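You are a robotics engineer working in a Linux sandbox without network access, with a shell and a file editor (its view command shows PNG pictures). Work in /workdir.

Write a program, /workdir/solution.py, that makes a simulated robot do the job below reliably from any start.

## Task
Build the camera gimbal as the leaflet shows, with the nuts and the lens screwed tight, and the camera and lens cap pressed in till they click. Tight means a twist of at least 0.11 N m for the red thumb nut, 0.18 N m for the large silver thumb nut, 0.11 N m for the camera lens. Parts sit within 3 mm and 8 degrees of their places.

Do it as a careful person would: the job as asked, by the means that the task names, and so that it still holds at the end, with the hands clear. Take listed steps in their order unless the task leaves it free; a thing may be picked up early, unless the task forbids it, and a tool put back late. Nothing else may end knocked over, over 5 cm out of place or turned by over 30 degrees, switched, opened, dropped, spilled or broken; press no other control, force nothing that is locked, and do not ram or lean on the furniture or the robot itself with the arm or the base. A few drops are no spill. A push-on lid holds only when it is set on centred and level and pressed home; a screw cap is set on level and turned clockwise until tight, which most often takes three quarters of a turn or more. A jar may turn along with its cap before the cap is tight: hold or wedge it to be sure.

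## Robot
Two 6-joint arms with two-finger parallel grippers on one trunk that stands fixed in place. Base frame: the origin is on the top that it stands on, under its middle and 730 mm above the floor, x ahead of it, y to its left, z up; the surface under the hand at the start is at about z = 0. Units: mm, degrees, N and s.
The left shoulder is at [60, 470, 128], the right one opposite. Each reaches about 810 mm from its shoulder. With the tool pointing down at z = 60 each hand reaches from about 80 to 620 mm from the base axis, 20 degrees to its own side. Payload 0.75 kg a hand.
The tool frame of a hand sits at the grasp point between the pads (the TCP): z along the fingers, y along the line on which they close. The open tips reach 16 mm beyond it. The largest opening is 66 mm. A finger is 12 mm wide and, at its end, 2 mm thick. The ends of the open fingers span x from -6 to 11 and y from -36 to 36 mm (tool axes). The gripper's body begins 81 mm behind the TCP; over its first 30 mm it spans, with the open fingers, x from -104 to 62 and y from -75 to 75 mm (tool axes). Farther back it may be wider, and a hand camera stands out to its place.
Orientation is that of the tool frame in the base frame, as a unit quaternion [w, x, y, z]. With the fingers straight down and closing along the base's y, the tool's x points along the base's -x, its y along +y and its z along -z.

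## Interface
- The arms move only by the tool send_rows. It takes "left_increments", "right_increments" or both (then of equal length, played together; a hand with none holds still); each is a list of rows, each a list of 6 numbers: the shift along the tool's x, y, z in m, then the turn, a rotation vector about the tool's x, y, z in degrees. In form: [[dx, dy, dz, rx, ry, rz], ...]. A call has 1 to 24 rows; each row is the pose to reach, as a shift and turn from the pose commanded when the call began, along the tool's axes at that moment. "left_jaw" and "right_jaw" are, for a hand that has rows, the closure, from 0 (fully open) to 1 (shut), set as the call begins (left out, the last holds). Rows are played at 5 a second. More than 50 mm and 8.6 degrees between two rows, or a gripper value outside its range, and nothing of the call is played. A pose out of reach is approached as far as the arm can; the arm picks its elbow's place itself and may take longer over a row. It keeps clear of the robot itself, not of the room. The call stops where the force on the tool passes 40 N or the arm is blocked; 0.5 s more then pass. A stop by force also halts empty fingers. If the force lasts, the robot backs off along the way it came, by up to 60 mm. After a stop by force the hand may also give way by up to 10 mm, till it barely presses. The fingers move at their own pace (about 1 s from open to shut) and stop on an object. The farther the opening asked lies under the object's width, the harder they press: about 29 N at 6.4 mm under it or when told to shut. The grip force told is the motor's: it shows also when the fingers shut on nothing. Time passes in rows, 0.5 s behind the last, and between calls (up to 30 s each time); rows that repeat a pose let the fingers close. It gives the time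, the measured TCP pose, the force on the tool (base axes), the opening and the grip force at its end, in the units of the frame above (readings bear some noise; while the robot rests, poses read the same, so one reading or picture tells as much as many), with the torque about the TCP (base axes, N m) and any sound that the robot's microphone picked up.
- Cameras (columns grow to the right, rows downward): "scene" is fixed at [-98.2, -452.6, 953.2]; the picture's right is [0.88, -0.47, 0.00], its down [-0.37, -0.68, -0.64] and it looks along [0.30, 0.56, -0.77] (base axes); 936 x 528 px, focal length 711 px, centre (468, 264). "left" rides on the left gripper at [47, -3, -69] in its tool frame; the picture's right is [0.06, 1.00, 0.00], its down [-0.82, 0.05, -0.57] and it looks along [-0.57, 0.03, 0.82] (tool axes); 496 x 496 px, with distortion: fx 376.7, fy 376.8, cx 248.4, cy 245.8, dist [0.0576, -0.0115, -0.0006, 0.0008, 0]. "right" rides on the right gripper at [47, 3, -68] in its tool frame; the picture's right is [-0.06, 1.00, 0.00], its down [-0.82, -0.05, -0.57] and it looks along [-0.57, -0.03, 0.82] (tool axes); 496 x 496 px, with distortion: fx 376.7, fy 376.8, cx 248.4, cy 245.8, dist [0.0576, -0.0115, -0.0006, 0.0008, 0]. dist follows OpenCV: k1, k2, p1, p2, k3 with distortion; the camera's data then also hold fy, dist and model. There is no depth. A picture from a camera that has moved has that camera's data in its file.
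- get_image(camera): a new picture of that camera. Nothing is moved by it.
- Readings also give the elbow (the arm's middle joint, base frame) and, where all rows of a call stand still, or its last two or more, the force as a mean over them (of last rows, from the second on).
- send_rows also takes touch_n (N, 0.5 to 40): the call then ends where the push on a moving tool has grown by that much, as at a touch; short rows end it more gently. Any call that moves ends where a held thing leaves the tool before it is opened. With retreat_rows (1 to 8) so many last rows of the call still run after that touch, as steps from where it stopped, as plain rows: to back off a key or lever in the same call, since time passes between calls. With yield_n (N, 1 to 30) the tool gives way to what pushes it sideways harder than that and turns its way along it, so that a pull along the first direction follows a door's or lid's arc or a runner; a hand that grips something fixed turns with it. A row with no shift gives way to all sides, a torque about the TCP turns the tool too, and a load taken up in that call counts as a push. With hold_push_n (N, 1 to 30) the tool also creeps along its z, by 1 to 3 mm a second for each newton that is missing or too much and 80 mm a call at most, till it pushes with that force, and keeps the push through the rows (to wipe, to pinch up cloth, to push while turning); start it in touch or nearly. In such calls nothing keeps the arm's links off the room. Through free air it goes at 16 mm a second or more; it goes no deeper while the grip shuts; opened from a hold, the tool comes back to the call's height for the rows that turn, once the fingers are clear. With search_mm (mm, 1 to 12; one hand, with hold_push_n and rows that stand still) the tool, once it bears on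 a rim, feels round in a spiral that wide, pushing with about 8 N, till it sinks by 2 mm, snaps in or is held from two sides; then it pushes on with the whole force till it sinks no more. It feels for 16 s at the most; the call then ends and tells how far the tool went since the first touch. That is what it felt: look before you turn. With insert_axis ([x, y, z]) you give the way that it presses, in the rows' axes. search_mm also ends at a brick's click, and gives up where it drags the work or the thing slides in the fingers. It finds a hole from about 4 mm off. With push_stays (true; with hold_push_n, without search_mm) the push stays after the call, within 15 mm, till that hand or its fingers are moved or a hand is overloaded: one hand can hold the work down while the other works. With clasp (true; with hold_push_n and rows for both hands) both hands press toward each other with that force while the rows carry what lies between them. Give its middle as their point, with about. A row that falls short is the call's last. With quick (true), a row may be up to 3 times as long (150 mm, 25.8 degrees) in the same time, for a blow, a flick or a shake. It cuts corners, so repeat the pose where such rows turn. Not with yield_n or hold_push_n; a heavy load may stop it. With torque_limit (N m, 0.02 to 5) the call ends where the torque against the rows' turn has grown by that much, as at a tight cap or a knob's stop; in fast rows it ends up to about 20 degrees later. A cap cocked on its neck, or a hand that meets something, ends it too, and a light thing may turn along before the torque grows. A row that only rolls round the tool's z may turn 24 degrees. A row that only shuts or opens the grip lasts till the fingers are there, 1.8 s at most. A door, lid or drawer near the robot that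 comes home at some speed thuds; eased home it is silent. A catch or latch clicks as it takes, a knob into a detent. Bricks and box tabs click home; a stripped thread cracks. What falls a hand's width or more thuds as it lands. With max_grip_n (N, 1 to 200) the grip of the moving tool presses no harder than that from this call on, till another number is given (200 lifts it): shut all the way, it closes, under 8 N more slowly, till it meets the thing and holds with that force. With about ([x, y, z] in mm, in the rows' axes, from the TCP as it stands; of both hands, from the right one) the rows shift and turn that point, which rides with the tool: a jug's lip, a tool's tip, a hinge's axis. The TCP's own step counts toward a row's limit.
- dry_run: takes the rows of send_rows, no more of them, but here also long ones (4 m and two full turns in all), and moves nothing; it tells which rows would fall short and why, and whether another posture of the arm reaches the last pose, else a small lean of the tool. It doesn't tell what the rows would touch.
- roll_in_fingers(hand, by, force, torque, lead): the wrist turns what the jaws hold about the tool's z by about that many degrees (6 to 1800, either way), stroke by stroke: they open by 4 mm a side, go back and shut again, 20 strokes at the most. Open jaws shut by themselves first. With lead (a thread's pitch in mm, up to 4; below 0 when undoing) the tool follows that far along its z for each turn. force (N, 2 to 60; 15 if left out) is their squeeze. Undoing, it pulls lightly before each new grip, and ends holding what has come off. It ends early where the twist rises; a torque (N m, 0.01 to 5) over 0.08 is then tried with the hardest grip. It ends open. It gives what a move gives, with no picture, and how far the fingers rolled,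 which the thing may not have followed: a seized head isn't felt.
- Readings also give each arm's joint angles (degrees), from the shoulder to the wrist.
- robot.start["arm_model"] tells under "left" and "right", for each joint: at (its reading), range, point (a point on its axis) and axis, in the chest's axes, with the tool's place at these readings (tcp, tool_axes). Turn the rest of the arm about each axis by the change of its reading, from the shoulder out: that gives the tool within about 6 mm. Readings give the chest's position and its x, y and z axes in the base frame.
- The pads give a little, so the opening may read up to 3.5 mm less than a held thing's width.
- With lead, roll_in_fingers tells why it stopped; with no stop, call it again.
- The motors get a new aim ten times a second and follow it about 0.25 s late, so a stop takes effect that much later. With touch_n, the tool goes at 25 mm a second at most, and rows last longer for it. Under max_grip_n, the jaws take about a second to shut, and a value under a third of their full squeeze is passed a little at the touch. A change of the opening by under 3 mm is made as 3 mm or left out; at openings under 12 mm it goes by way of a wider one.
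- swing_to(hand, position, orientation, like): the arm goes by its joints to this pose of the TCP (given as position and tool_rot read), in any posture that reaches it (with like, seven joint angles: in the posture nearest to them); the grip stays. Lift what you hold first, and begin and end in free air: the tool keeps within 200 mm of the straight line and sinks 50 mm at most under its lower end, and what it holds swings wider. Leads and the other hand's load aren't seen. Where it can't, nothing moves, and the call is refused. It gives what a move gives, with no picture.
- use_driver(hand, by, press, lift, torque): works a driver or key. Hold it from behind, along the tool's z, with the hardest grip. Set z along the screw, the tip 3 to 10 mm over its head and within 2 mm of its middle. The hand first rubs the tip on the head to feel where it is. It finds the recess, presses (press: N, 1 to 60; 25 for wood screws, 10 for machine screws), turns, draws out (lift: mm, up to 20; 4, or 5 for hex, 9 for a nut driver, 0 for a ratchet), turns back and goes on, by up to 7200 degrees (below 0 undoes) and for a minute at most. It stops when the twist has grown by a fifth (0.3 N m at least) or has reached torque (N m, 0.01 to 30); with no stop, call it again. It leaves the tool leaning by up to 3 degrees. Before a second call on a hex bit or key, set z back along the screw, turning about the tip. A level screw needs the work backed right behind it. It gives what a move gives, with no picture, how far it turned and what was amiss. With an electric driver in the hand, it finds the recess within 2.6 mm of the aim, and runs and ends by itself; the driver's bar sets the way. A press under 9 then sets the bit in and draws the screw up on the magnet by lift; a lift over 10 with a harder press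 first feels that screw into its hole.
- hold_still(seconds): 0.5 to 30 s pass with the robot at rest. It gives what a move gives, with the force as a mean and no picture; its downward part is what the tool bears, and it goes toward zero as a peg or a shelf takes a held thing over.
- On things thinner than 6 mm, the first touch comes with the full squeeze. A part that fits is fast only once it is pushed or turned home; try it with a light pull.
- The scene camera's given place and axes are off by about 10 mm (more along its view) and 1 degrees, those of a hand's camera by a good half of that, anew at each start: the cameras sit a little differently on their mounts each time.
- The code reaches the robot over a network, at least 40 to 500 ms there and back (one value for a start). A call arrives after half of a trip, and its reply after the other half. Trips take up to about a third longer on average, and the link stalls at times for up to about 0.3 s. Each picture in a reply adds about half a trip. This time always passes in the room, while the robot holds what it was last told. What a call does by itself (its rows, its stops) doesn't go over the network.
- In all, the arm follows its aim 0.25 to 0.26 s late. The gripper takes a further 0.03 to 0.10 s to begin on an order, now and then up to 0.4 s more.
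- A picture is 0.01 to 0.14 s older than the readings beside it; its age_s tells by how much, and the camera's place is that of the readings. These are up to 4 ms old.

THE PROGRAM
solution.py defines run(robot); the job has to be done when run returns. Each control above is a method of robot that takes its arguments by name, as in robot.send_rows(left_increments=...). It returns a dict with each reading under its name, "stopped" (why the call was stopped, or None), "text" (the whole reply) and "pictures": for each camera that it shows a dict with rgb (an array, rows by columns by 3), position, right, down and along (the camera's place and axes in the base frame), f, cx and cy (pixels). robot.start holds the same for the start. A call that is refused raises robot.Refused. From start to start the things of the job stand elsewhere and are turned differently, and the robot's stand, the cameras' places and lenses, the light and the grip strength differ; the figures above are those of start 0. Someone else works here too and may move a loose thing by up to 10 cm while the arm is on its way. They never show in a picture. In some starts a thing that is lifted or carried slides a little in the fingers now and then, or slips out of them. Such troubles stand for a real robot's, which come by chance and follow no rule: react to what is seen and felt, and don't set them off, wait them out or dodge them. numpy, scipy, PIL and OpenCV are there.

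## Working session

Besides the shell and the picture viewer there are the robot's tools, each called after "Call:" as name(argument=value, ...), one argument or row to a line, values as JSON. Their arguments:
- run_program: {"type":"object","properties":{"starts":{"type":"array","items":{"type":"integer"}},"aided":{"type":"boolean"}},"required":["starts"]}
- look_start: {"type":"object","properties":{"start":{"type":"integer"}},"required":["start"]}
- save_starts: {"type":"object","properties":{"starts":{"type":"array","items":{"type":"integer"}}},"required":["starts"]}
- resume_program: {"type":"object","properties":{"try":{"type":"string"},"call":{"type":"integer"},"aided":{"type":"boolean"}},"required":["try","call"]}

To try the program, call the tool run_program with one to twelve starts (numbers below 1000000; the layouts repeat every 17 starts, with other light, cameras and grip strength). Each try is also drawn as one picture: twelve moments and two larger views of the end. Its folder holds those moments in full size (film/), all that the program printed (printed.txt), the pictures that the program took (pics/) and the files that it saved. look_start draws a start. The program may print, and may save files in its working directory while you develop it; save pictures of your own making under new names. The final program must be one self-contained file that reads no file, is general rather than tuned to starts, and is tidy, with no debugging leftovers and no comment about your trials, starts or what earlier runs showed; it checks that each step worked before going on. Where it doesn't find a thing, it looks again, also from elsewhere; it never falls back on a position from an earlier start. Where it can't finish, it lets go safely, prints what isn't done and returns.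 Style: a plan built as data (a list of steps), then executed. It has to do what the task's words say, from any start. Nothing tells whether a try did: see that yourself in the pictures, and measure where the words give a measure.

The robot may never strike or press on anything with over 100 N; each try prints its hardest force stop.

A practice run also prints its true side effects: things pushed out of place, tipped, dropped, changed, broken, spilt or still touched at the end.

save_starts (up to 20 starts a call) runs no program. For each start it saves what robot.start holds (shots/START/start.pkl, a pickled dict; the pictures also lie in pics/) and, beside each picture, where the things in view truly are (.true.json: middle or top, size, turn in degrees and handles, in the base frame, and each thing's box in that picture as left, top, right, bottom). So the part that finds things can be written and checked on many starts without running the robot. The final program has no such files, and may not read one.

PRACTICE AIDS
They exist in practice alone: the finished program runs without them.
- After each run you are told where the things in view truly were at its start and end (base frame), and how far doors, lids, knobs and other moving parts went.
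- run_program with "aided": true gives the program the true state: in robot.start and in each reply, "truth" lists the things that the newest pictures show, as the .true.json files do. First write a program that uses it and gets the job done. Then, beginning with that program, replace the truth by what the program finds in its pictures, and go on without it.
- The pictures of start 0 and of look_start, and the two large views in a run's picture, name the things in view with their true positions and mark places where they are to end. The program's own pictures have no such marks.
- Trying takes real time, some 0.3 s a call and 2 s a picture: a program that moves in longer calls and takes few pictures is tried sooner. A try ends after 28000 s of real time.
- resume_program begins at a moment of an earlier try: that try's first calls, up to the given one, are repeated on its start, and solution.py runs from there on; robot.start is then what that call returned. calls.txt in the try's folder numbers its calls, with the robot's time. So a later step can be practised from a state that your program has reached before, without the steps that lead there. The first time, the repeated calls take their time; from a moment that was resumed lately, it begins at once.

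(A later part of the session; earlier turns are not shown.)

```bash
cd /workdir; cat src/00_head.py src/10_geom.py src/20_shapes.py
```

```text
"""Builds the camera gimbal of the leaflet."""

import copy
import itertools
import math
from collections import namedtuple
from functools import cached_property

import cv2
import numpy as np
from scipy.ndimage import gaussian_filter1d
from scipy.optimize import least_squares
from scipy.spatial import ConvexHull
from scipy.spatial.transform import Rotation

# ---------------------------------------------------------------- geometry
# Millimetres and degrees throughout; a pose is a 4x4 matrix.

def turn(vector):
    """Rotation matrix of a rotation vector."""
    return cv2.Rodrigues(np.radians(np.asarray(vector, float)))[0]


def turn_vector(rotation):
    return Rotation.from_matrix(rotation).as_rotvec(degrees=True)


def rot_y(angle):
    c, s = math.cos(math.radians(angle)), math.sin(math.radians(angle))
    return np.array([[c, 0, s], [0, 1, 0], [-s, 0, c]])


def rot_z(angle):
    c, s = math.cos(math.radians(angle)), math.sin(math.radians(angle))
    return np.array([[c, -s, 0], [s, c, 0], [0, 0, 1]])


def pose(position=(0, 0, 0), rotation=np.eye(3)):
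    result = np.eye(4)
    result[:3, :3], result[:3, 3] = rotation, position
    return result


def inverse(frame):
    return pose(-frame[:3, :3].T @ frame[:3, 3], frame[:3, :3].T)


def apply(frame, points):
    return np.asarray(points, float) @ frame[:3, :3].T + frame[:3, 3]


def nudge(step):
    """Pose of a shift followed by a rotation vector."""
    return pose(step[:3], turn(step[3:]))


def difference(a, b):
    """The step that leads from pose a to pose b, along a's axes."""
    between = inverse(a) @ b
    return np.r_[between[:3, 3], turn_vector(between[:3, :3])]


def raised(frame, height):
    return pose((0, 0, height)) @ frame


def yaw_of(frame):
    return math.degrees(math.atan2(frame[1, 0], frame[0, 0]))


def tilt_of(frame):
    return math.degrees(math.acos(min(1.0, abs(frame[2, 2]))))


def wrap(angle, period=360.0):
    return (angle + period / 2) % period - period / 2


def nearest_rotation(matrix):
    u, _, v = np.linalg.svd(matrix)
    return u @ v


def tool_rotation(yaw, lean=0.0):
    """Fingers down, the hand camera looking toward yaw; lean swings the tips that way too."""
    return rot_z(yaw) @ rot_y(180 - lean)


# ---------------------------------------------------------------- kinematics

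UPPER_ARM = np.array([60.0, 0.0, 300.0])
FOREARM = 300.0
HAND = 199.8


def forward(joints, shoulder):
    upper = rot_z(joints[0]) @ rot_y(joints[1])
    fore = upper @ rot_y(joints[2])
    tool = fore @ rot_z(joints[3]) @ rot_y(joints[4]) @ rot_z(joints[5])
    return pose(shoulder + upper @ UPPER_ARM + FOREARM * fore[:, 2] + HAND * tool[:, 2], tool)


def wrist_of(tool):
    return tool[:3, 3] - HAND * tool[:3, 2]


def joints_for(tool, shoulder):
    """Elbow-up joint angles of a tool pose; a stretched arm where it is out of reach."""
    wrist = wrist_of(tool) - shoulder
    span, upper = np.linalg.norm(wrist), np.linalg.norm(UPPER_ARM)
    crank = math.atan2(UPPER_ARM[0], UPPER_ARM[2])
    at_shoulder = math.acos(min(1.0, (upper**2 + span**2 - FOREARM**2) / (2 * upper * span)))
    at_elbow = math.acos(max(-1.0, (upper**2 + FOREARM**2 - span**2) / (2 * upper * FOREARM)))
    arm = np.degrees([math.atan2(wrist[1], wrist[0]),
                      math.atan2(math.hypot(*wrist[:2]), wrist[2]) - at_shoulder - crank,
                      math.pi - at_elbow + crank])
    rest = (rot_z(arm[0]) @ rot_y(arm[1] + arm[2])).T @ tool[:3, :3]
    return np.r_[arm, np.degrees([math.atan2(rest[1, 2], rest[0, 2]), math.acos(min(1.0, rest[2, 2])),
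                                  math.atan2(rest[2, 1], -rest[2, 0])])]




# ---------------------------------------------------------------- shapes

BOTH = (1, -1)


class Solid:
    """A convex body: its corners, its face planes and samples along its edges."""

    def __init__(self, corners, spacing=2.0):
        hull = ConvexHull(corners)
        self.corners = corners[hull.vertices]
        self.planes = np.unique(hull.equations.round(6), axis=0)
        face, k = np.nonzero(hull.neighbors > np.arange(len(hull.neighbors))[:, None])
        sides = np.stack([hull.equations[face], hull.equations[hull.neighbors[face, k]]], axis=1)
        bend = (sides[:, 0, :3] * sides[:, 1, :3]).sum(axis=1)
        start = corners[hull.simplices[face, (k + 1) % 3]]
        along = corners[hull.simplices[face, (k + 2) % 3]] - start
        length = np.linalg.norm(along, axis=1)
        counts = np.maximum(1, np.round(length / spacing)).astype(int) * ((bend < 0.9999) & (length > 0.3))
        edge = np.repeat(np.arange(len(counts)), counts)
        share = np.concatenate([(np.arange(n) + 0.5) / n for n in counts if n])
        self.samples = start[edge] + share[:, None] * along[edge]
        self.tangents = along[edge] / length[edge, None]
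        self.sides, self.sharp = sides[edge], bend[edge] < 0.6

    def moved(self, frame):
        other, back = copy.copy(self), inverse(frame)
        other.corners, other.samples = apply(frame, self.corners), apply(frame, self.samples)
        other.tangents = self.tangents @ frame[:3, :3].T
        other.planes, other.sides = self.planes @ back, self.sides @ back
        return other

    def outline(self, eye):
        """Which edge samples lie on the silhouette or on a crease that faces the eye."""
        front = self.sides[..., :3] @ eye + self.sides[..., 3] > 0
        return (front[:, 0] != front[:, 1]) | (front[:, 0] & self.sharp)

    def distance(self, points):
        """How far points lie outside, at least."""
        return (points @ self.planes[:, :3].T + self.planes[:, 3]).max(axis=1)

    def hides(self, points, eye, margin):
        near = points @ self.planes[:, :3].T + self.planes[:, 3] - margin
        far = self.planes[:, :3] @ eye + self.planes[:, 3] - margin
        with np.errstate(divide="ignore", invalid="ignore"):
            crossing = near / (near - far)
        enters = np.where(far < near, crossing, 0).max(axis=1).clip(0, None)
        return enters < np.where(far > near, crossing, 1).min(axis=1).clip(None, 1)


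def moved(solids, frame):
    return [solid.moved(frame) for solid in solids]


def corners_of(x, y, z):
    return np.array(list(itertools.product(x, y, z)), float)


def box(x, y, z):
    return Solid(corners_of(x, y, z))


def lathe(profile, at=(0, 0), facets=32):
    """A round body from its (radius, height) profile."""
    angles = np.arange(facets) * 2 * np.pi / facets
    return Solid(np.array([(at[0] + radius * math.cos(a), at[1] + radius * math.sin(a), z)
                           for radius, z in profile for a in angles]))


def disc(radius, z, at=(0, 0)):
    """A hole or a glass, as it shows in a top face."""
    return lathe([(radius, z), (radius, z + 0.02)], at, 20)


def ring(radius, height, bore):
    return [lathe([(radius, 0), (radius, height)]), disc(bore, height)]


def damper(height, belt, bore):
    return [lathe([(7.55, 0), (9.2, belt), (9.2, height - belt), (7.55, height)]), disc(bore, height)]


# Where the fingertips take a part: their middle, the width between them and the hand's
# yaws (None: any), all in the part's frame, and the squeeze in N.
Grip = namedtuple("Grip", "tips width yaws force")
# period: the turn about z after which the part looks the same (0: round).
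Kind = namedtuple("Kind", "name colour height radius period grips solids")

STUDS = [(46 * a, 36 * b) for a in BOTH for b in BOTH]
STUD_TOP = 47
DIAGONAL = math.degrees(math.atan2(36, 46))

BASE = Kind("mounting plate", "grey", STUD_TOP, 80, 180,
            [Grip((x, y, 20), 5, [DIAGONAL * np.sign(x * y) + 90 * s for s in BOTH], 29) for x, y in STUDS],
            [box((-62, 62), (-50, 50), (0, 6))]
            + [lathe([(2.5, 6), (2.5, STUD_TOP - 1), (1.7, STUD_TOP)], at, 12) for at in STUDS])
BLUE = Kind("blue damper", "blue", 16, 9.2, 0, [Grip((0, 0, 3), 18.4, None, 14)], damper(16, 5, 3.2))
WHITE = Kind("white damper", "grey", 12, 9.2, 0, [Grip((0, 0, 2.5), 18.4, None, 14)], damper(12, 3.5, 3))
FLOAT = Kind("floating plate", "grey", 40, 73, 180, [Grip((0, 0, 12), 15, [0, 90, 180, 270], 29)],
             [box((-56, 56), (-46, 46), (0, 3)), lathe([(7.5, 3), (7.5, 23)]), box((-5, 5), (-5, 5), (23, 29)),
              lathe([(4, 29), (4, 39), (3, 40)], facets=16)] + [disc(3.1, 3, at) for at in STUDS])
RED = Kind("red thumb nut", "red", 12, 10, 0, [Grip((0, 0, 3), 20, None, 29)], ring(10, 12, 2.8))
MOTOR = Kind("pan motor", "yellow", 20, 21, 0, [Grip((0, 0, 6), 42, None, 29)], ring(21, 20, 7.8))
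YOKE = Kind("yoke", "blue", 66, 50, 180, [Grip((43 * a, 0, 34), 10, [90, 270], 29) for a in BOTH],
            [box((-48, 48), (-14, 14), (0, 6)), box((-5.3, 5.3), (-5.3, 5.3), (6, 6.02))]
            + [box((38 * a, 48 * a), (-14, 14), (6, 50)) for a in BOTH]
            + [box((38 * a, 48 * a), (8.5 * b, 14 * b), (50, 66)) for a in BOTH for b in BOTH])
SILVER = Kind("silver thumb nut", "grey", 13, 13, 0, [Grip((0, 0, 4), 26, None, 29)], ring(13, 13, 4.3))
CAMERA = Kind("camera", "grey", 44, 49, 180, [Grip((0, 0, 18), 44, [0, 180], 29)],
              [Solid(np.r_[corners_of((-28, 28), (-20.5, 20.5), (1.5, 36.5)),
                           corners_of((-26.5, 26.5), (-22, 22), (1.5, 36.5)),
                           corners_of((-26.5, 26.5), (-20.5, 20.5), (0, 38))]),
               lathe([(12, 38), (12, 42.8), (10.8, 44)]), disc(9.3, 44)]
              + [box((28 * a, 48 * a), (-8, 8), (20, 36)) for a in BOTH])
LENS = Kind("lens", "grey", 30, 18, 0, [Grip((0, 0, 11), 36, None, 29)], ring(18, 30, 14.7))
CAP = Kind("lens cap", "yellow", 10, 21.4, 0, [Grip((0, 0, 2.5), 42.8, None, 25)], [lathe([(21.4, 0), (21.4, 10)])])
KIT = [(BASE, 1), (BLUE, 4), (FLOAT, 1), (WHITE, 4), (RED, 4), (MOTOR, 1), (YOKE, 1), (SILVER, 1),
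       (CAMERA, 1), (LENS, 1), (CAP, 1)]

# The hand, in the tool frame.
TIPS = np.array([3.1, 0.0, 16.1])
FULL_OPENING = 66.0
FINGER = np.array([[-1.8, 0, 16.1], [8.1, 0, 16.1], [8.1, 1.7, 16.1], [-1.8, 1.7, 16.1],
                   [-33.4, 8.7, -70], [25, 8.7, -70], [25, 40, -70], [-33.4, 40, -70]])
FINGERS = [Solid(FINGER * [1, side, 1]) for side in BOTH]
FINGER_EDGES = np.array([[[-18.7, 4.65, -30], [-1.8, 0, 16.1]], [[-1.8, 0, 16.1], [8.1, 0, 16.1]],
                         [[8.1, 1.7, 16.1], [14.2, 15.6, -15]]])
HOUSING = [box((-104, 62), (-75, 75), (-200, -81)), box((28, 75), (-26, 26), (-110, -55))]


def fingers(opening):
    return [finger.moved(pose((0, side * opening / 2, 0))) for finger, side in zip(FINGERS, BOTH)]


class Part:
    """One part of the kit and where it is; a fitted part also has its seat on the mounting plate."""

    def __init__(self, kind, frame):
        self.kind, self.frame, self.seat = kind, frame, None

    @property
    def middle(self):
        return apply(self.frame, (0, 0, self.kind.height / 2))

    def solids(self):
        return moved(self.kind.solids, self.frame)
```

```bash
cd /workdir; cat src/30_vision.py src/40_arm.py
```

```text
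# ---------------------------------------------------------------- pictures

def chroma(rgb):
    """Log red and log blue against green, which shadows leave alone, and log green."""
    light = np.log(cv2.GaussianBlur(rgb.astype(np.float32), (0, 0), 0.7) + 6)
    return light[..., 0] - light[..., 1], light[..., 2] - light[..., 1], light[..., 1]


def mat_colour(pictures):
    """The commonest hue among the well-lit pixels."""
    rgb = np.concatenate([picture[::4, ::4] for picture in pictures])
    red, blue, green = chroma(rgb)
    lit = green > np.percentile(green, 40)
    counts, reds, blues = np.histogram2d(red[lit], blue[lit], bins=50, range=[[-1.5, 0.5], [-1, 1]])
    i, j = np.unravel_index(cv2.GaussianBlur(counts, (0, 0), 1.0).argmax(), counts.shape)
    return np.median(rgb[lit & (abs(red - reds[i] - 0.02) < 0.12) & (abs(blue - blues[j] - 0.02) < 0.12)], axis=0)


class View:
    """An undistorted picture of a hand camera, with the arm's state when it was taken."""

    def __init__(self, arm, picture):
        self.arm, self.joints, self.opening = arm, arm.joints, arm.opening
        self.focal = np.array([picture["f"], picture["fy"]])
        self.centre = np.array([picture["cx"], picture["cy"]])
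        lens = np.array([[self.focal[0], 0, self.centre[0]], [0, self.focal[1], self.centre[1]], [0, 0, 1]])
        self.size = np.array(picture["rgb"].shape[1::-1])
        maps = cv2.initUndistortRectifyMap(lens, np.array(picture["dist"], float), None, lens,
                                           tuple(map(int, self.size)), cv2.CV_32FC1)
        self.rgb = cv2.remap(np.asarray(picture["rgb"], np.uint8), *maps, cv2.INTER_CUBIC,
                             borderMode=cv2.BORDER_REPLICATE)
        self.valid = (maps[0] > 2) & (maps[0] < self.size[0] - 3) & (maps[1] > 2) & (maps[1] < self.size[1] - 3)
        self.locate()

    def locate(self):
        """Places the camera by the arm's present calibration."""
        self.tool = self.arm.tool_at(self.joints)
        self.camera = self.tool @ self.arm.mount()
        self.eye = self.camera[:3, 3]

    def project(self, points):
        local = (points - self.eye) @ self.camera[:3, :3]
        return self.centre + self.focal * local[..., :2] / np.maximum(local[..., 2:], 1.0)

    def on_level(self, pixels, height):
        """Where the rays of pixels meet a level plane."""
        pixels = np.asarray(pixels, float)
        rays = np.concatenate([(pixels - self.centre) / self.focal, np.ones_like(pixels[..., :1])], axis=-1)
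        rays = rays @ self.camera[:3, :3].T
        return self.eye + rays * (height - self.eye[2]) / np.minimum(rays[..., 2:], -1e-3)

    def lookup(self, image, pixels):
        """An image's values at pixels; nothing beyond the picture."""
        u, v = np.moveaxis(np.round(pixels).clip(0, self.size - 1).astype(int), -1, 0)
        return image[v, u] * self.valid[v, u]

    def fingers(self):
        return moved(fingers(self.opening), self.tool)

    def silhouette(self, solids):
        mask = np.zeros(self.valid.shape, np.uint8)
        for solid in solids:
            points = solid.samples[(solid.samples - self.eye) @ self.camera[:3, 2] > 5]
            if len(points) > 2:
                outline = cv2.convexHull(np.round(self.project(points) * 8).astype(np.int32))
                cv2.fillConvexPoly(mask, outline, 1, shift=3)
        return mask.astype(bool)

    def free(self, blockers=()):
        """The pixels that neither the fingers nor the blockers cover."""
        covered = self.silhouette(self.fingers() + list(blockers)).astype(np.uint8)
        return self.valid & (cv2.dilate(covered, np.ones((9, 9), np.uint8)) == 0)

    @cached_property
    def colours(self):
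        """A mask for each colour of the parts, judged against the mat."""
        mat = np.log(self.arm.mat + 6)
        red, blue, _ = chroma(self.rgb)
        red, blue = red - (mat[0] - mat[1]), blue - (mat[2] - mat[1])
        masks = {"mat": (red < 0.14) & (blue < 0.2) & (blue > -0.3),
                 "blue": (blue > 0.36) & (blue > red + 0.12),
                 "red": (red > 0.75) & (blue > -0.2),
                 "yellow": (red > 0.35) & (blue < -0.2)}
        return {**masks, "grey": ~(masks["mat"] | masks["blue"] | masks["red"] | masks["yellow"])}

    @cached_property
    def contrast(self):
        """Colour channels in which a shadow on the mat makes only a weak edge."""
        hue = self.arm.mat / np.linalg.norm(self.arm.mat)
        light = self.rgb @ hue
        return np.dstack([self.rgb - light[..., None] * hue, 0.2 * light]).astype(np.float32)

    @cached_property
    def grain(self):
        """For each pixel, the doubled direction of its edge as a complex number, up to 1 for a clear edge."""
        smooth = cv2.GaussianBlur(self.contrast, (0, 0), 1.0)
        slope = cv2.Sobel(smooth, -1, 1, 0, scale=1 / 8) + 1j * cv2.Sobel(smooth, -1, 0, 1, scale=1 / 8)
        doubled = (slope**2).sum(axis=2) / ((abs(slope)**2).sum(axis=2) + 1.5)
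        return cv2.GaussianBlur(doubled.real, (0, 0), 1.0) + 1j * cv2.GaussianBlur(doubled.imag, (0, 0), 1.0)

    def forget(self):
        for name in ("colours", "contrast", "grain"):
            self.__dict__.pop(name, None)

    def normals(self, points, tangents):
        along = self.project(points + 0.1 * tangents) - self.project(points)
        return along[..., ::-1] * [1, -1] / np.maximum(np.linalg.norm(along, axis=-1, keepdims=True), 1e-9)

    def agreement(self, points, tangents):
        """For each edge sample, how clearly the picture shows an edge there that runs its way."""
        normals = self.normals(points, tangents)
        return (self.lookup(self.grain, self.project(points)) * (normals[..., 0] - 1j * normals[..., 1])**2).real

    def edges(self, pixels, normals, span):
        """How far along its normal the nearest clear edge lies from each pixel, and its strength."""
        steps = np.arange(-span - 2, span + 2.01, 0.5)
        across = np.array([-1.5, -0.5, 0.5, 1.5])[:, None] * (normals[:, None, None, ::-1] * [-1, 1])
        probes = pixels[:, None, None] + steps[:, None, None] * normals[:, None, None] + across
        probes = probes.reshape(len(pixels), -1, 2).astype(np.float32)
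        profile = cv2.remap(self.contrast, probes, None, cv2.INTER_LINEAR, borderMode=cv2.BORDER_REPLICATE)
        profile = profile.reshape(len(pixels), len(steps), 4, -1).mean(axis=2)
        slope = 2 * np.linalg.norm(gaussian_filter1d(profile, 1.5, axis=1, order=1, mode="nearest"), axis=2)
        before, at, after, steps = slope[:, :-2], slope[:, 1:-1], slope[:, 2:], steps[1:-1]
        peaks = (at > before) & (at >= after) & (abs(steps) <= span)
        merit = peaks * (np.minimum(at, 6) * np.exp(-(steps / span)**2) + 0.01 * at)
        best = np.arange(len(pixels)), merit.argmax(axis=1)
        bulge = np.minimum(before[best] - 2 * at[best] + after[best], -1e-6)
        return steps[best[1]] + (0.25 * (before[best] - after[best]) / bulge).clip(-0.5, 0.5), at[best] * peaks[best]

    def outline(self, solids, blockers):
        """The edge samples of solids that this view can show, and their tangents."""
        chosen = [solid.outline(self.eye) for solid in solids]
        points = np.concatenate([solid.samples[c] for solid, c in zip(solids, chosen)])
        tangents = np.concatenate([solid.tangents[c] for solid, c in zip(solids, chosen)])
        owner = np.repeat(np.arange(len(solids)), [c.sum() for c in chosen])
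        shown = self.lookup(self.valid, self.project(points))
        for index, solid in enumerate(solids + blockers):
            tested = shown & (owner != index)
            shown[tested] = ~solid.hides(points[tested], self.eye, -0.05 if index < len(solids) else 0.8)
        return points[shown], tangents[shown]


# ---------------------------------------------------------------- fitting shapes to pictures

Fit = namedtuple("Fit", "frame quality samples")
GOOD_FIT = 0.4


def grid(*axes):
    """All steps over the given (span, pitch) of each of the six axes; 0 for an axis that stays."""
    values = [np.linspace(-axis[0], axis[0], 2 * math.ceil(axis[0] / axis[1]) + 1) if axis else [0] for axis in axes]
    return np.array(list(itertools.product(*values)))


def best_step(view, points, tangents, pivot, steps):
    """Of the steps about a pivot, the one that lays most edge samples on edges, as a motion."""
    few = slice(None, None, len(points) // 160 + 1)
    points, tangents = apply(inverse(pivot), points[few]), tangents[few] @ pivot[:3, :3]
    scores = []
    for some in np.array_split(steps, len(steps) // 500 + 1):
        turns = (pivot[:3, :3] @ Rotation.from_rotvec(some[:, 3:], degrees=True).as_matrix()).transpose(0, 2, 1)
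        scores.append(view.agreement(points @ turns + apply(pivot, some[:, :3])[:, None], tangents @ turns).mean(axis=1))
    doubt = ((steps / np.maximum(abs(steps).max(axis=0), 1e-9))**2).sum(axis=1)
    return pivot @ nudge(steps[np.argmax(np.concatenate(scores) * (1 - 0.05 * doubt))]) @ inverse(pivot)


def align(view, outline_at, pivot, spread, steps=None):
    """The motion that lays an outline on the picture's edges.

    outline_at gives the edge samples for a motion. spread is the motion's expected size along
    and about the pivot's axes, and steps are the motions to try first.
    """
    motion = np.eye(4)
    points, tangents = outline_at(motion)
    if steps is not None and len(points) >= 8:
        motion = best_step(view, points, tangents, pivot, steps)
    step, weights = difference(pivot, motion @ pivot), 1 / np.maximum(spread, 1e-3)**2
    for span in (5, 3, 2, 2):
        points, tangents = outline_at(motion)
        if len(points) < 8:
            return Fit(motion, 0.0, 0)
        pixels, normals = view.project(points), view.normals(points, tangents)
        offsets, strength = view.edges(pixels, normals, span)
        local = apply(inverse(motion @ pivot), points)
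        slopes = np.stack([((view.project(apply(pivot @ nudge(step + 0.05 * unit), local)) - pixels) * normals).sum(axis=1)
                           for unit in np.eye(6)], axis=1) / 0.05
        change = np.zeros(6)
        for _ in range(5):
            trust = (strength > 0.8) * np.minimum(1, strength / 3) / (1 + ((offsets - slopes @ change) * 3 / span)**2)
            change = np.linalg.solve(slopes.T * trust @ slopes + np.diag(weights), slopes.T * trust @ offsets - weights * step)
        step = step + change
        motion = pivot @ nudge(step) @ inverse(pivot)
    points, tangents = outline_at(motion)
    return Fit(motion, view.agreement(points, tangents).mean() if len(points) >= 8 else 0.0, len(points))


def fit(view, solids, frame, spread, steps=None, blockers=(), pivot=None):
    """Where the picture shows solids that are expected at frame."""
    blockers = view.fingers() + list(blockers)
    found = align(view, lambda motion: view.outline(moved(solids, motion @ frame), blockers),
                  frame if pivot is None else pivot, np.array(spread, float), steps)
    return found._replace(frame=found.frame @ frame)


def colour_share(view, part, blockers=()):
    """How much of what the view can show of a part has the part's colour, and how much of it that is."""
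    whole = view.silhouette(part.solids())
    shown = cv2.erode(whole.astype(np.uint8), np.ones((3, 3), np.uint8)).astype(bool) & view.free(blockers)
    return view.colours[part.kind.colour][shown].sum() / max(shown.sum(), 30), shown.sum() / max(whole.sum(), 1)


# ---------------------------------------------------------------- the arms

LOWEST_JOINTS = np.array([-165, -60, 24, -60, 10, -165])
HIGHEST_JOINTS = np.array([165, 62, 160, 60, 118, 165])
POLE_CLEARANCE = 184.0


class Setback(Exception):
    """Something did not go as it should; the step can be tried again."""


class Arm:
    """One arm: its readings, its calibration, and moves that allow for its soft, sticky joints.

    errors holds the joints' zero offsets, the shoulder's shift, and the camera's shift and turn.
    """

    def __init__(self, robot, side):
        start = robot.start
        self.robot, self.side, self.sign = robot, side, 1 if side == "left" else -1
        self.shoulder = np.array([60.0, 470.0 * self.sign, 0.0]) + start["chest position"]
        picture = start["pictures"][side]
        axes = np.array([picture["right"], picture["down"], picture["along"]]).T
        self.camera_turn = nearest_rotation(np.array(start["arm_model"][side]["tool_axes"]) @ axes)
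        self.errors = np.zeros(15)
        self.mat = None
        self.held = self.hold = None
        self.read(start)
        self.aim, self.way, self.trim = self.joints, np.zeros(6), np.zeros(6)

    def read(self, reply):
        w, x, y, z = reply[self.side + "_tool_rot"]
        told = pose(reply[self.side + "_position"], Rotation.from_quat([x, y, z, w]).as_matrix())
        self.joints, self.opening = joints_for(told, self.shoulder), reply[self.side + "_width"]
        return reply

    def tool_at(self, joints):
        return forward(joints + self.errors[:6], self.shoulder + self.errors[6:9])

    @property
    def tool(self):
        return self.tool_at(self.joints)

    def mount(self):
        return pose(np.array([47, -3 * self.sign, -68.5]) + self.errors[9:12], self.camera_turn @ turn(self.errors[12:]))

    def joints_to(self, tool):
        return joints_for(tool, self.shoulder + self.errors[6:9]) - self.errors[:6]

    def allows(self, joints, slack=0):
        told = forward(joints, self.shoulder)
        return (np.all((joints > LOWEST_JOINTS - slack / 2) & (joints < HIGHEST_JOINTS + slack / 2))
                and np.hypot(*wrist_of(told)[:2]) > POLE_CLEARANCE - slack)

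    def bearing(self, point):
        """Distance and direction of a point from the shoulder, seen from above."""
        x, y = np.asarray(point)[:2] - self.shoulder[:2]
        return math.hypot(x, y), math.degrees(math.atan2(y, x))

    def look(self):
        return View(self, self.robot.get_image(camera=self.side)["pictures"][self.side])

    def lead(self, joints):
        """How far the aim must lie beyond the joints, against gravity and against friction."""
        reach = self.bearing(forward(joints, self.shoulder)[:3, 3])[0]
        sag = np.array([0, 0.05 - 0.003 * reach, -0.3, 0, 0, 0])
        return sag + self.trim + self.way * [0.12, 0.45 + 0.0012 * reach, 0.35, 0.17, 0.22, 0.12]

    def send(self, rows, opening=None, **options):
        """One call of rows (mm and degrees, along the commanded tool's axes)."""
        options[self.side + "_increments"] = (np.array(rows, float) * [1e-3, 1e-3, 1e-3, 1, 1, 1]).tolist()
        if opening is not None:
            options[self.side + "_jaw"] = float(np.clip(1 - opening / FULL_OPENING, 0, 1))
        reply = self.read(self.robot.send_rows(**options))
        if reply["stopped"]:
            self.aim, self.way = self.joints, np.zeros(6)
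        else:
            self.aim = joints_for(forward(self.aim, self.shoulder) @ nudge(np.array(rows[-1], float)), self.shoulder)
        return reply

    def follow(self, path, **options):
        """Takes the joints along a path; tells why it was stopped, if it was."""
        aims, last, last_aim = [], self.joints, self.aim
        for joints in path:
            self.way = np.where(abs(joints - last) > 0.03, np.sign(joints - last), self.way)
            aim = joints + self.lead(joints)
            step = difference(forward(last_aim, self.shoulder), forward(aim, self.shoulder))
            count = int(max(np.linalg.norm(step[:3]) / 45, np.linalg.norm(step[3:]) / 8)) + 1
            aims += list(np.linspace(last_aim, aim, count + 1)[1:])
            last, last_aim = joints, aim
        aims.append(last_aim)
        for first in range(0, len(aims), 24):
            origin = forward(self.aim, self.shoulder)
            reply = self.send([difference(origin, forward(aim, self.shoulder)) for aim in aims[first:first + 24]], **options)
            if reply["stopped"]:
                return reply["stopped"]
        return None

    def line_to(self, tool, pace=12.0):
        """The joints' path on which the tool goes straight to a pose."""
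        start = self.tool
        step = difference(start, tool)
        count = int(max(np.linalg.norm(step[:3]) / pace, np.linalg.norm(step[3:]) / 6)) + 1
        return [self.joints_to(start @ nudge(step * k / count)) for k in range(1, count + 1)]

    def slide(self, tool, pace=12.0, **options):
        return self.follow(self.line_to(tool, pace), **options)

    def settle(self, tool, point=TIPS, within=0.45, tries=10):
        """Corrects the joints until a point of the tool stands where that pose puts it; gives the miss."""
        goal = self.joints_to(tool)
        for attempt in range(tries + 1):
            miss = apply(self.tool, point) - apply(tool, point)
            tilt = np.linalg.norm(difference(self.tool, tool)[3:])
            if attempt == tries or (np.hypot(*miss[:2]) < within * (1 + attempt / tries) and abs(miss[2]) < 1.2 and tilt < 1):
                return miss
            target = self.joints + self.correction(goal, point)
            self.follow([target])
            self.trim = (self.trim + 0.6 * (target - self.joints)).clip(-1.5, 1.5)

    def correction(self, goal, point):
        """Far joints go to the goal; waist and elbow, the finest, make up for those that are near enough."""
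        change = np.where(abs(goal - self.joints) > [0, 0.14, 0, 0.4, 0.4, 0.4], goal - self.joints, 0)
        change[[0, 2]] = 0
        place = apply(self.tool_at(self.joints + change), point)[:2]
        levers = np.array([apply(self.tool_at(self.joints + change + unit), point)[:2] - place for unit in np.eye(6)[[0, 2]]])
        needed = np.linalg.lstsq(levers.T, apply(self.tool_at(goal), point)[:2] - place, rcond=None)[0]
        change[[0, 2]] = np.where(abs(needed) * np.linalg.norm(levers, axis=1) > 0.25, needed, 0)
        return change

    def set_jaws(self, opening, force=200):
        return self.send([np.zeros(6)] * 2, opening, max_grip_n=force)

    def press(self, force, rows=8, **options):
        """Goes down, and pushes with a force for a while."""
        down = self.tool[:3, :3].T @ [0, 0, -1]
        if "search_mm" in options:
            options["insert_axis"] = down.tolist()
        reply = self.send([np.zeros(6)] * rows, hold_push_n=force, **options)
        self.after_contact(reply)
        return reply

    def after_contact(self, reply):
        """The robot moves the aim while it pushes: takes a guess at where it is."""
        if not reply["stopped"]:
            self.way = np.array([0, 1, 0, 0, 0, 0])
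            self.aim = self.joints + self.lead(self.joints)

    def rebase(self):
        """In free air: makes the aim known again."""
        self.way, self.trim = np.zeros(6), np.zeros(6)
        self.aim = self.joints + self.lead(self.joints)
        told = forward(self.aim, self.shoulder)
        x, y, z, w = Rotation.from_matrix(told[:3, :3]).as_quat().tolist()
        self.read(self.robot.swing_to(hand=self.side, position=told[:3, 3].tolist(), orientation=[w, x, y, z]))
```

```bash
cd /workdir; cat src/50_bench.py src/60_survey.py src/70_handling.py
```

```text
# ---------------------------------------------------------------- keeping clear of things

def cloud_of(kind):
    """Points on a part's edges, about 4 mm apart."""
    points = np.concatenate([solid.samples for solid in kind.solids])
    return points[np.unique(np.round(points / 4), axis=0, return_index=True)[1]]


CLOUDS = {kind.name: cloud_of(kind) for kind, _ in KIT}
HULLS = {kind.name: Solid(np.concatenate([solid.corners for solid in kind.solids])) for kind, _ in KIT}
POLE = lathe([(58, 0), (58, 420)], facets=16)


class Bench:
    """What stands on the table."""

    def __init__(self):
        self.parts = []
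        self.fixtures = [POLE]
        self.clutter = np.zeros((0, 3))

    def obstacles(self, *ignored):
        return np.concatenate([apply(part.frame, CLOUDS[part.kind.name]) for part in self.parts if part not in ignored]
                              + [solid.samples[::2] for solid in self.fixtures] + [self.clutter])

    def gap(self, tool, body, obstacles):
        """The least distance between a body that rides on the tool and the things round it."""
        near = apply(inverse(tool), obstacles[(abs(obstacles - tool[:3, 3]) < 230).all(axis=1)])
        corners = apply(tool, np.concatenate([solid.corners for solid in body]))
        return min([solid.distance(near).min(initial=99) for solid in body]
                   + [solid.distance(corners).min() for solid in self.fixtures])

    def neighbours(self, part):
        """The solids of the other parts that may hide some of this one."""
        return [solid for other in self.parts if other is not part
                and np.linalg.norm(other.middle - part.middle) < other.kind.radius + part.kind.radius + 50
                for solid in other.solids()]


def body_of(arm, opening=None):
    load = [HULLS[arm.held.kind.name].moved(arm.hold)] if arm.held else []
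    return fingers(arm.opening if opening is None else opening) + HOUSING + load


def joint_path(stops):
    """Joint angles in short steps through the stops."""
    path = []
    for start, end in zip(stops, stops[1:]):
        count = int((abs(end - start) / [4, 4, 5, 7, 7, 7.5]).max()) + 1
        path += list(np.linspace(start, end, count + 1)[1:])
    return path


def route(bench, arm, tool):
    """A path to a pose that passes over everything, or None."""
    body, obstacles = body_of(arm), bench.obstacles(arm.held)
    corners = np.concatenate([solid.corners for solid in body])
    ends = arm.tool, tool
    needed = min(20, *[bench.gap(end, body, obstacles) - 2 for end in ends])
    bottoms = [apply(end, corners)[:, 2].min() for end in ends]
    far = np.linalg.norm((ends[0] - ends[1])[:2, 3]) > 60
    levels = [level for level in (70, 100, 130, 160, 190) if level > min(bottoms)]
    for level, reach in itertools.product([60 * far] + levels, (600, 520, 450)):
        stops = [arm.joints]
        for end, bottom in zip(ends, bottoms):
            distance, direction = arm.bearing(wrist_of(end))
            shift = rot_z(direction) @ [min(0, reach - distance), 0, max(0, level - bottom)]
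            stops.append(arm.joints_to(pose(shift) @ end))
        path = joint_path(stops + [arm.joints_to(tool)])
        if all(arm.allows(joints, 8) and bench.gap(arm.tool_at(joints), body, obstacles) >= needed for joints in path[2:]):
            return [joints for joints, last in zip(path, [arm.joints] + path) if abs(joints - last).max() > 0.01]
    return None


def travel(bench, arm, tool, **options):
    path = route(bench, arm, tool)
    if path is None:
        raise Setback(f"no free way for the {arm.side} hand")
    stopped = arm.follow(path, **options)
    if stopped:
        raise Setback(f"the {arm.side} hand was stopped on its way: {stopped}")


# ---------------------------------------------------------------- finding the parts

# The hand's distance, inward direction and height from the shoulder's foot; its roll, lean and bank.
SURVEY = [(290, 0, 210, 0, -12, 0), (330, 28, 210, 0, -12, 0), (200, 35, 210, 0, -12, 0),
          (230, 65, 210, 0, -12, 0), (390, 48, 210, 0, -12, 0), (350, 68, 210, 0, -12, 0),
          (470, 62, 200, -40, 0, 0), (460, 60, 200, 70, 0, 0), (430, 55, 200, 150, 15, 0),
          (390, 40, 190, 90, 0, 15), (340, 55, 130, 20, -15, -15), (330, 45, 130, -60, 10, 15),
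          (380, 30, 190, -90, 0, -15), (380, 40, 200, -150, 20, 0), (320, 15, 130, -30, 10, 0)]
PARK = (290, 0, 210, 0, 0, 0)


def station(arm, distance, inward, height, roll, lean, bank):
    heading = rot_z(-arm.sign * inward)
    rotation = heading @ turn((arm.sign * bank, 0, 0)) @ rot_y(-lean) @ tool_rotation(arm.sign * roll)
    return pose(arm.shoulder * [1, 1, 0] + heading @ [distance, 0, height], rotation)


def tour(arm, stations):
    """Visits stations high over the table, with open fingers; yields at each."""
    for place in stations:
        if not arm.follow(joint_path([arm.joints, arm.joints_to(station(arm, *place))]), opening=FULL_OPENING):
            arm.send([np.zeros(6)] * 2)
            yield


def finger_corners():
    return np.concatenate([(FINGER_EDGES + [0, FULL_OPENING / 2, 0]) * [1, side, 1] for side in BOTH])


def finger_pixels(views):
    """Where the open fingers' corners lie in an arm's pictures, from the median of them."""
    view = copy.copy(views[0])
    view.rgb = np.median([other.rgb for other in views], axis=0).astype(np.uint8)
    view.forget()
    corners = finger_corners()
    lines = [np.linspace(a, b, int(np.linalg.norm(b - a) / 1.5) + 2)[1:-1] for a, b in corners]
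    points = apply(view.tool, np.concatenate(lines))
    tangents = np.concatenate([np.gradient(line, axis=0) for line in lines]) @ view.tool[:3, :3].T
    found = align(view, lambda motion: (apply(motion, points), tangents @ motion[:3, :3].T), view.tool @ view.arm.mount(),
                  np.array([8, 8, 8, 0.6, 0.6, 0.6]), grid((14, 0.9), (14, 0.9), (14, 2), 0, 0, 0))
    view.arm.errors[9:12] = (inverse(found.frame @ view.tool) @ view.camera)[:3, 3] - view.arm.mount()[:3, 3]
    return view.project(apply(found.frame @ view.tool, corners))


Sighting = namedtuple("Sighting", "kind frame quality view")


def blobs(view, colour, free):
    """Patches of one colour, with their holes filled."""
    mask = cv2.morphologyEx((view.colours[colour] & free).astype(np.uint8), cv2.MORPH_OPEN, np.ones((3, 3), np.uint8))
    for contour in cv2.findContours(mask, cv2.RETR_EXTERNAL, cv2.CHAIN_APPROX_SIMPLE)[0]:
        if cv2.contourArea(contour) > 90:
            yield cv2.drawContours(np.zeros_like(mask), [contour], 0, 1, -1).astype(bool)


def centroid(mask):
    moments = cv2.moments(mask.astype(np.uint8))
    return np.array([moments["m10"], moments["m01"]]) / max(moments["m00"], 1)


def overlay(view, kind, blob, free):
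    """The standing pose in which a part covers a blob best, or None if it is no match."""
    level = np.concatenate([solid.samples[:, 2] for solid in kind.solids]).mean() * 0.6
    middle = view.on_level(centroid(blob), level)
    distance = np.linalg.norm(middle - view.eye)
    if distance > 480 or not 0.2 < blob.sum() / (np.pi * (kind.radius * view.focal[0] / distance)**2) < 3.2:
        return None
    rated = []
    for yaw in np.arange(0, kind.period or 1, 12):
        frame = pose(middle * [1, 1, 0], rot_z(yaw))
        for _ in range(2):
            shown = view.silhouette(moved(kind.solids, frame)) & free
            frame = pose(middle - view.on_level(centroid(shown), level)) @ frame if shown.any() else frame
        shown = view.silhouette(moved(kind.solids, frame)) & free
        rated.append(((shown & blob).sum() / (shown | blob).sum(), frame))
    overlap, frame = max(rated, key=lambda entry: entry[0])
    return frame if overlap > 0.6 else None


def looks_right(view, part, free):
    """Whether a part is in view, shows its colour, and stands against the mat."""
    whole = view.silhouette(part.solids()).astype(np.uint8)
    rim = cv2.dilate(whole, np.ones((11, 11), np.uint8)) > cv2.dilate(whole, np.ones((7, 7), np.uint8))
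    shown, rim = whole.astype(bool) & free, rim & free
    return (shown.sum() > 0.8 * whole.sum() and rim.sum() > 20 and view.colours["mat"][rim].mean() > 0.55
            and view.colours[part.kind.colour][shown].mean() > 0.5)


def sightings(view, kinds, unsure=0.0, blockers=()):
    """The standing parts of these kinds that a view shows; unsure is the doubt in its height."""
    found, free = [], view.free(blockers)
    for colour in {kind.colour for kind in kinds}:
        for blob in blobs(view, colour, free):
            rivals = []
            for kind in kinds:
                frame = overlay(view, kind, blob, free) if kind.colour == colour else None
                if frame is not None:
                    pitch, turned = np.linalg.norm(frame[:3, 3] - view.eye) / 150, kind.period > 0
                    steps = grid((3 * pitch, pitch), (3 * pitch, pitch), 0, 0, 0, (9, 1.5) if turned else 0)
                    best = fit(view, kind.solids, frame, (20, 20, unsure, 0, 0, 20 * turned), steps, blockers)
                    if best.quality > GOOD_FIT and looks_right(view, Part(kind, best.frame), free):
                        rivals.append(Sighting(kind, best.frame, best.quality, view))
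            found += sorted(rivals, key=lambda sighting: sighting.quality)[-1:]
    view.forget()
    return found


ERROR_SIZES = np.array([1.3, 0.5, 0.5, 3, 3, 3, 8, 5, 3, 8, 8, 8, 0.6, 0.6, 0.6])


def calibrate(arms, views, seen, fingertips, tolerances):
    """Finds the errors with which all sightings of a round part fall on one place.

    Sightings of a kind count as the same part while they are about a tolerance apart.
    """
    seen = [sighting for sighting in seen if not sighting.kind.period]
    pixels = [s.view.project(Part(s.kind, s.frame).middle) for s in seen]
    pairs = np.array([(i, j) for (i, a), (j, b) in itertools.combinations(enumerate(seen), 2)
                      if a.kind is b.kind and a.view is not b.view]).reshape(-1, 2).T
    firsts = [next(view for view in views if view.arm is arm) for arm in arms]

    def measure(errors):
        for arm, own in zip(arms, errors.reshape(len(arms), -1)):
            arm.errors = own.copy()
        for view in views:
            view.locate()
        places = np.array([s.view.on_level(pixel, s.kind.height / 2) for s, pixel in zip(seen, pixels)])
        tips = [view.project(apply(view.tool, finger_corners())) - tip for view, tip in zip(firsts, fingertips)]
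        return places, np.r_[(places[pairs[0]] - places[pairs[1]])[:, :2].ravel(), np.ravel(tips)]

    errors, prior = np.concatenate([arm.errors for arm in arms]), 1 / np.tile(ERROR_SIZES, len(arms))**2
    for tolerance in tolerances:
        places, misses = measure(errors)
        slopes = np.array([measure(errors + 0.01 * unit)[1] - misses for unit in np.eye(len(errors))]) / 0.01
        rays = places - [s.view.eye for s in seen]
        blur = ((rays**2).sum(axis=1) / rays[:, 2] / 1200)**2
        doubt = blur[pairs[0]] + blur[pairs[1]] + tolerance**2 / 4
        weights = np.exp(-(misses[:2 * len(doubt)].reshape(-1, 2)**2).sum(axis=1) / (10 * doubt))
        partners = np.bincount(pairs.ravel(), np.tile(weights, 2), len(seen)) + 1
        weights = np.repeat(4 * weights / (partners[pairs[0]] + partners[pairs[1]]) / doubt, 2)
        weights = np.r_[weights, np.full(len(misses) - len(weights), 5.0)]
        errors = errors - np.linalg.solve(slopes * weights @ slopes.T + np.diag(prior), slopes * weights @ misses + prior * errors)
    measure(errors)


# ---------------------------------------------------------------- picking up and putting down

Grasp = namedtuple("Grasp", "grip yaw lean")


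def grasp_pose(frame, grasp):
    """The tool pose of a grasp on a part at frame. A round part lies on the wrist's roll axis."""
    rotation = tool_rotation(grasp.yaw, grasp.lean)
    tips = TIPS * [0.25 if grasp.grip.yaws is None else 1, 1, 1]
    return frame @ pose(grasp.grip.tips - rotation @ tips + [0, 0, abs(grasp.lean) / 12], rotation)


def jaw_room(grip):
    return min(FULL_OPENING, grip.width + 18)


def approach_height(part, grasp):
    return max(part.kind.height - grasp.grip.tips[2] + 22, 40)


def choose_grasp(bench, arm, part, leans):
    """The most upright, roomy and comfortable grasp, or None."""
    obstacles, heading = bench.obstacles(part), arm.bearing(part.middle)[1] - yaw_of(part.frame)
    for lean in leans:
        rated = []
        for grip in part.kind.grips:
            body = fingers(jaw_room(grip)) + HOUSING
            for yaw in grip.yaws or heading + np.arange(-150, 151, 15):
                grasp = Grasp(grip, yaw, lean)
                tools = [raised(grasp_pose(part.frame, grasp), rise) for rise in (0, approach_height(part, grasp))]
                if all(arm.allows(arm.joints_to(tool)) for tool in tools):
                    gap = min(bench.gap(tool, body, obstacles) for tool in tools)
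                    effort = abs(arm.joints_to(tools[0])[5]) / 30 + arm.bearing(tools[0][:3, 3])[0] / 50
                    rated += [(effort - min(gap, 12), grasp)] * bool(gap > 3)
        if rated:
            return min(rated, key=lambda entry: entry[0])[1]
    return None


def spot(bench, view, part, doubt=8):
    """Updates where a standing part is from a close view; tells whether it is there."""
    pitch, turned = np.linalg.norm(part.middle - view.eye) / 125, part.kind.period > 0
    steps = grid((doubt, pitch), (doubt, pitch), 0, 0, 0, (doubt, 2) if turned else 0)
    blockers = bench.neighbours(part)
    found = fit(view, part.kind.solids, part.frame, (doubt, doubt, 0.3, 0, 0, doubt * turned), steps, blockers)
    if found.quality < GOOD_FIT or found.samples < 20:
        return False
    part.frame = found.frame
    return True


def check_hold(view, arm):
    """Updates how the part sits in the fingers; tells whether it is still there."""
    part, turned = arm.held, arm.held.kind.period > 0
    pivot = view.tool @ pose(TIPS)
    found = fit(view, part.kind.solids, view.tool @ arm.hold, (1, 0.4, 0.4, 0.5, 1, turned), pivot=pivot)
    if found.quality < GOOD_FIT:
        return False
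    arm.hold, part.frame = inverse(view.tool) @ found.frame, found.frame
    return True


def pick_up(bench, arm, part, leans=(0,)):
    grasp = choose_grasp(bench, arm, part, leans)
    if grasp is None:
        raise Setback(f"no room to take the {part.kind.name}")
    rise = approach_height(part, grasp)
    travel(bench, arm, raised(grasp_pose(part.frame, grasp), rise), opening=jaw_room(grasp.grip))
    if not spot(bench, arm.look(), part):
        raise Setback(f"the {part.kind.name} is not where it was")
    tool = grasp_pose(part.frame, grasp)
    arm.slide(raised(tool, rise - 15))
    if arm.slide(raised(tool, 1), pace=7):
        raise Setback(f"the fingers met something over the {part.kind.name}")
    arm.settle(tool, within=0.8)
    arm.set_jaws(0, grasp.grip.force)
    if not grasp.grip.width - 4.5 < arm.opening < grasp.grip.width + 2.5:
        raise Setback(f"the fingers missed the {part.kind.name}")
    hold = inverse(arm.tool) @ part.frame
    arm.held, arm.hold = part, pose((0, -apply(hold, grasp.grip.tips)[1], 0)) @ hold
    arm.slide(raised(arm.tool, rise))


def let_go(arm, rise):
    """Opens the fingers and draws the hand up."""
    part = arm.held
    part.frame, arm.held = arm.tool @ arm.hold, None
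    arm.set_jaws(min(FULL_OPENING, arm.opening + 12))
    arm.slide(raised(arm.tool, rise), pace=9)
    arm.rebase()
```

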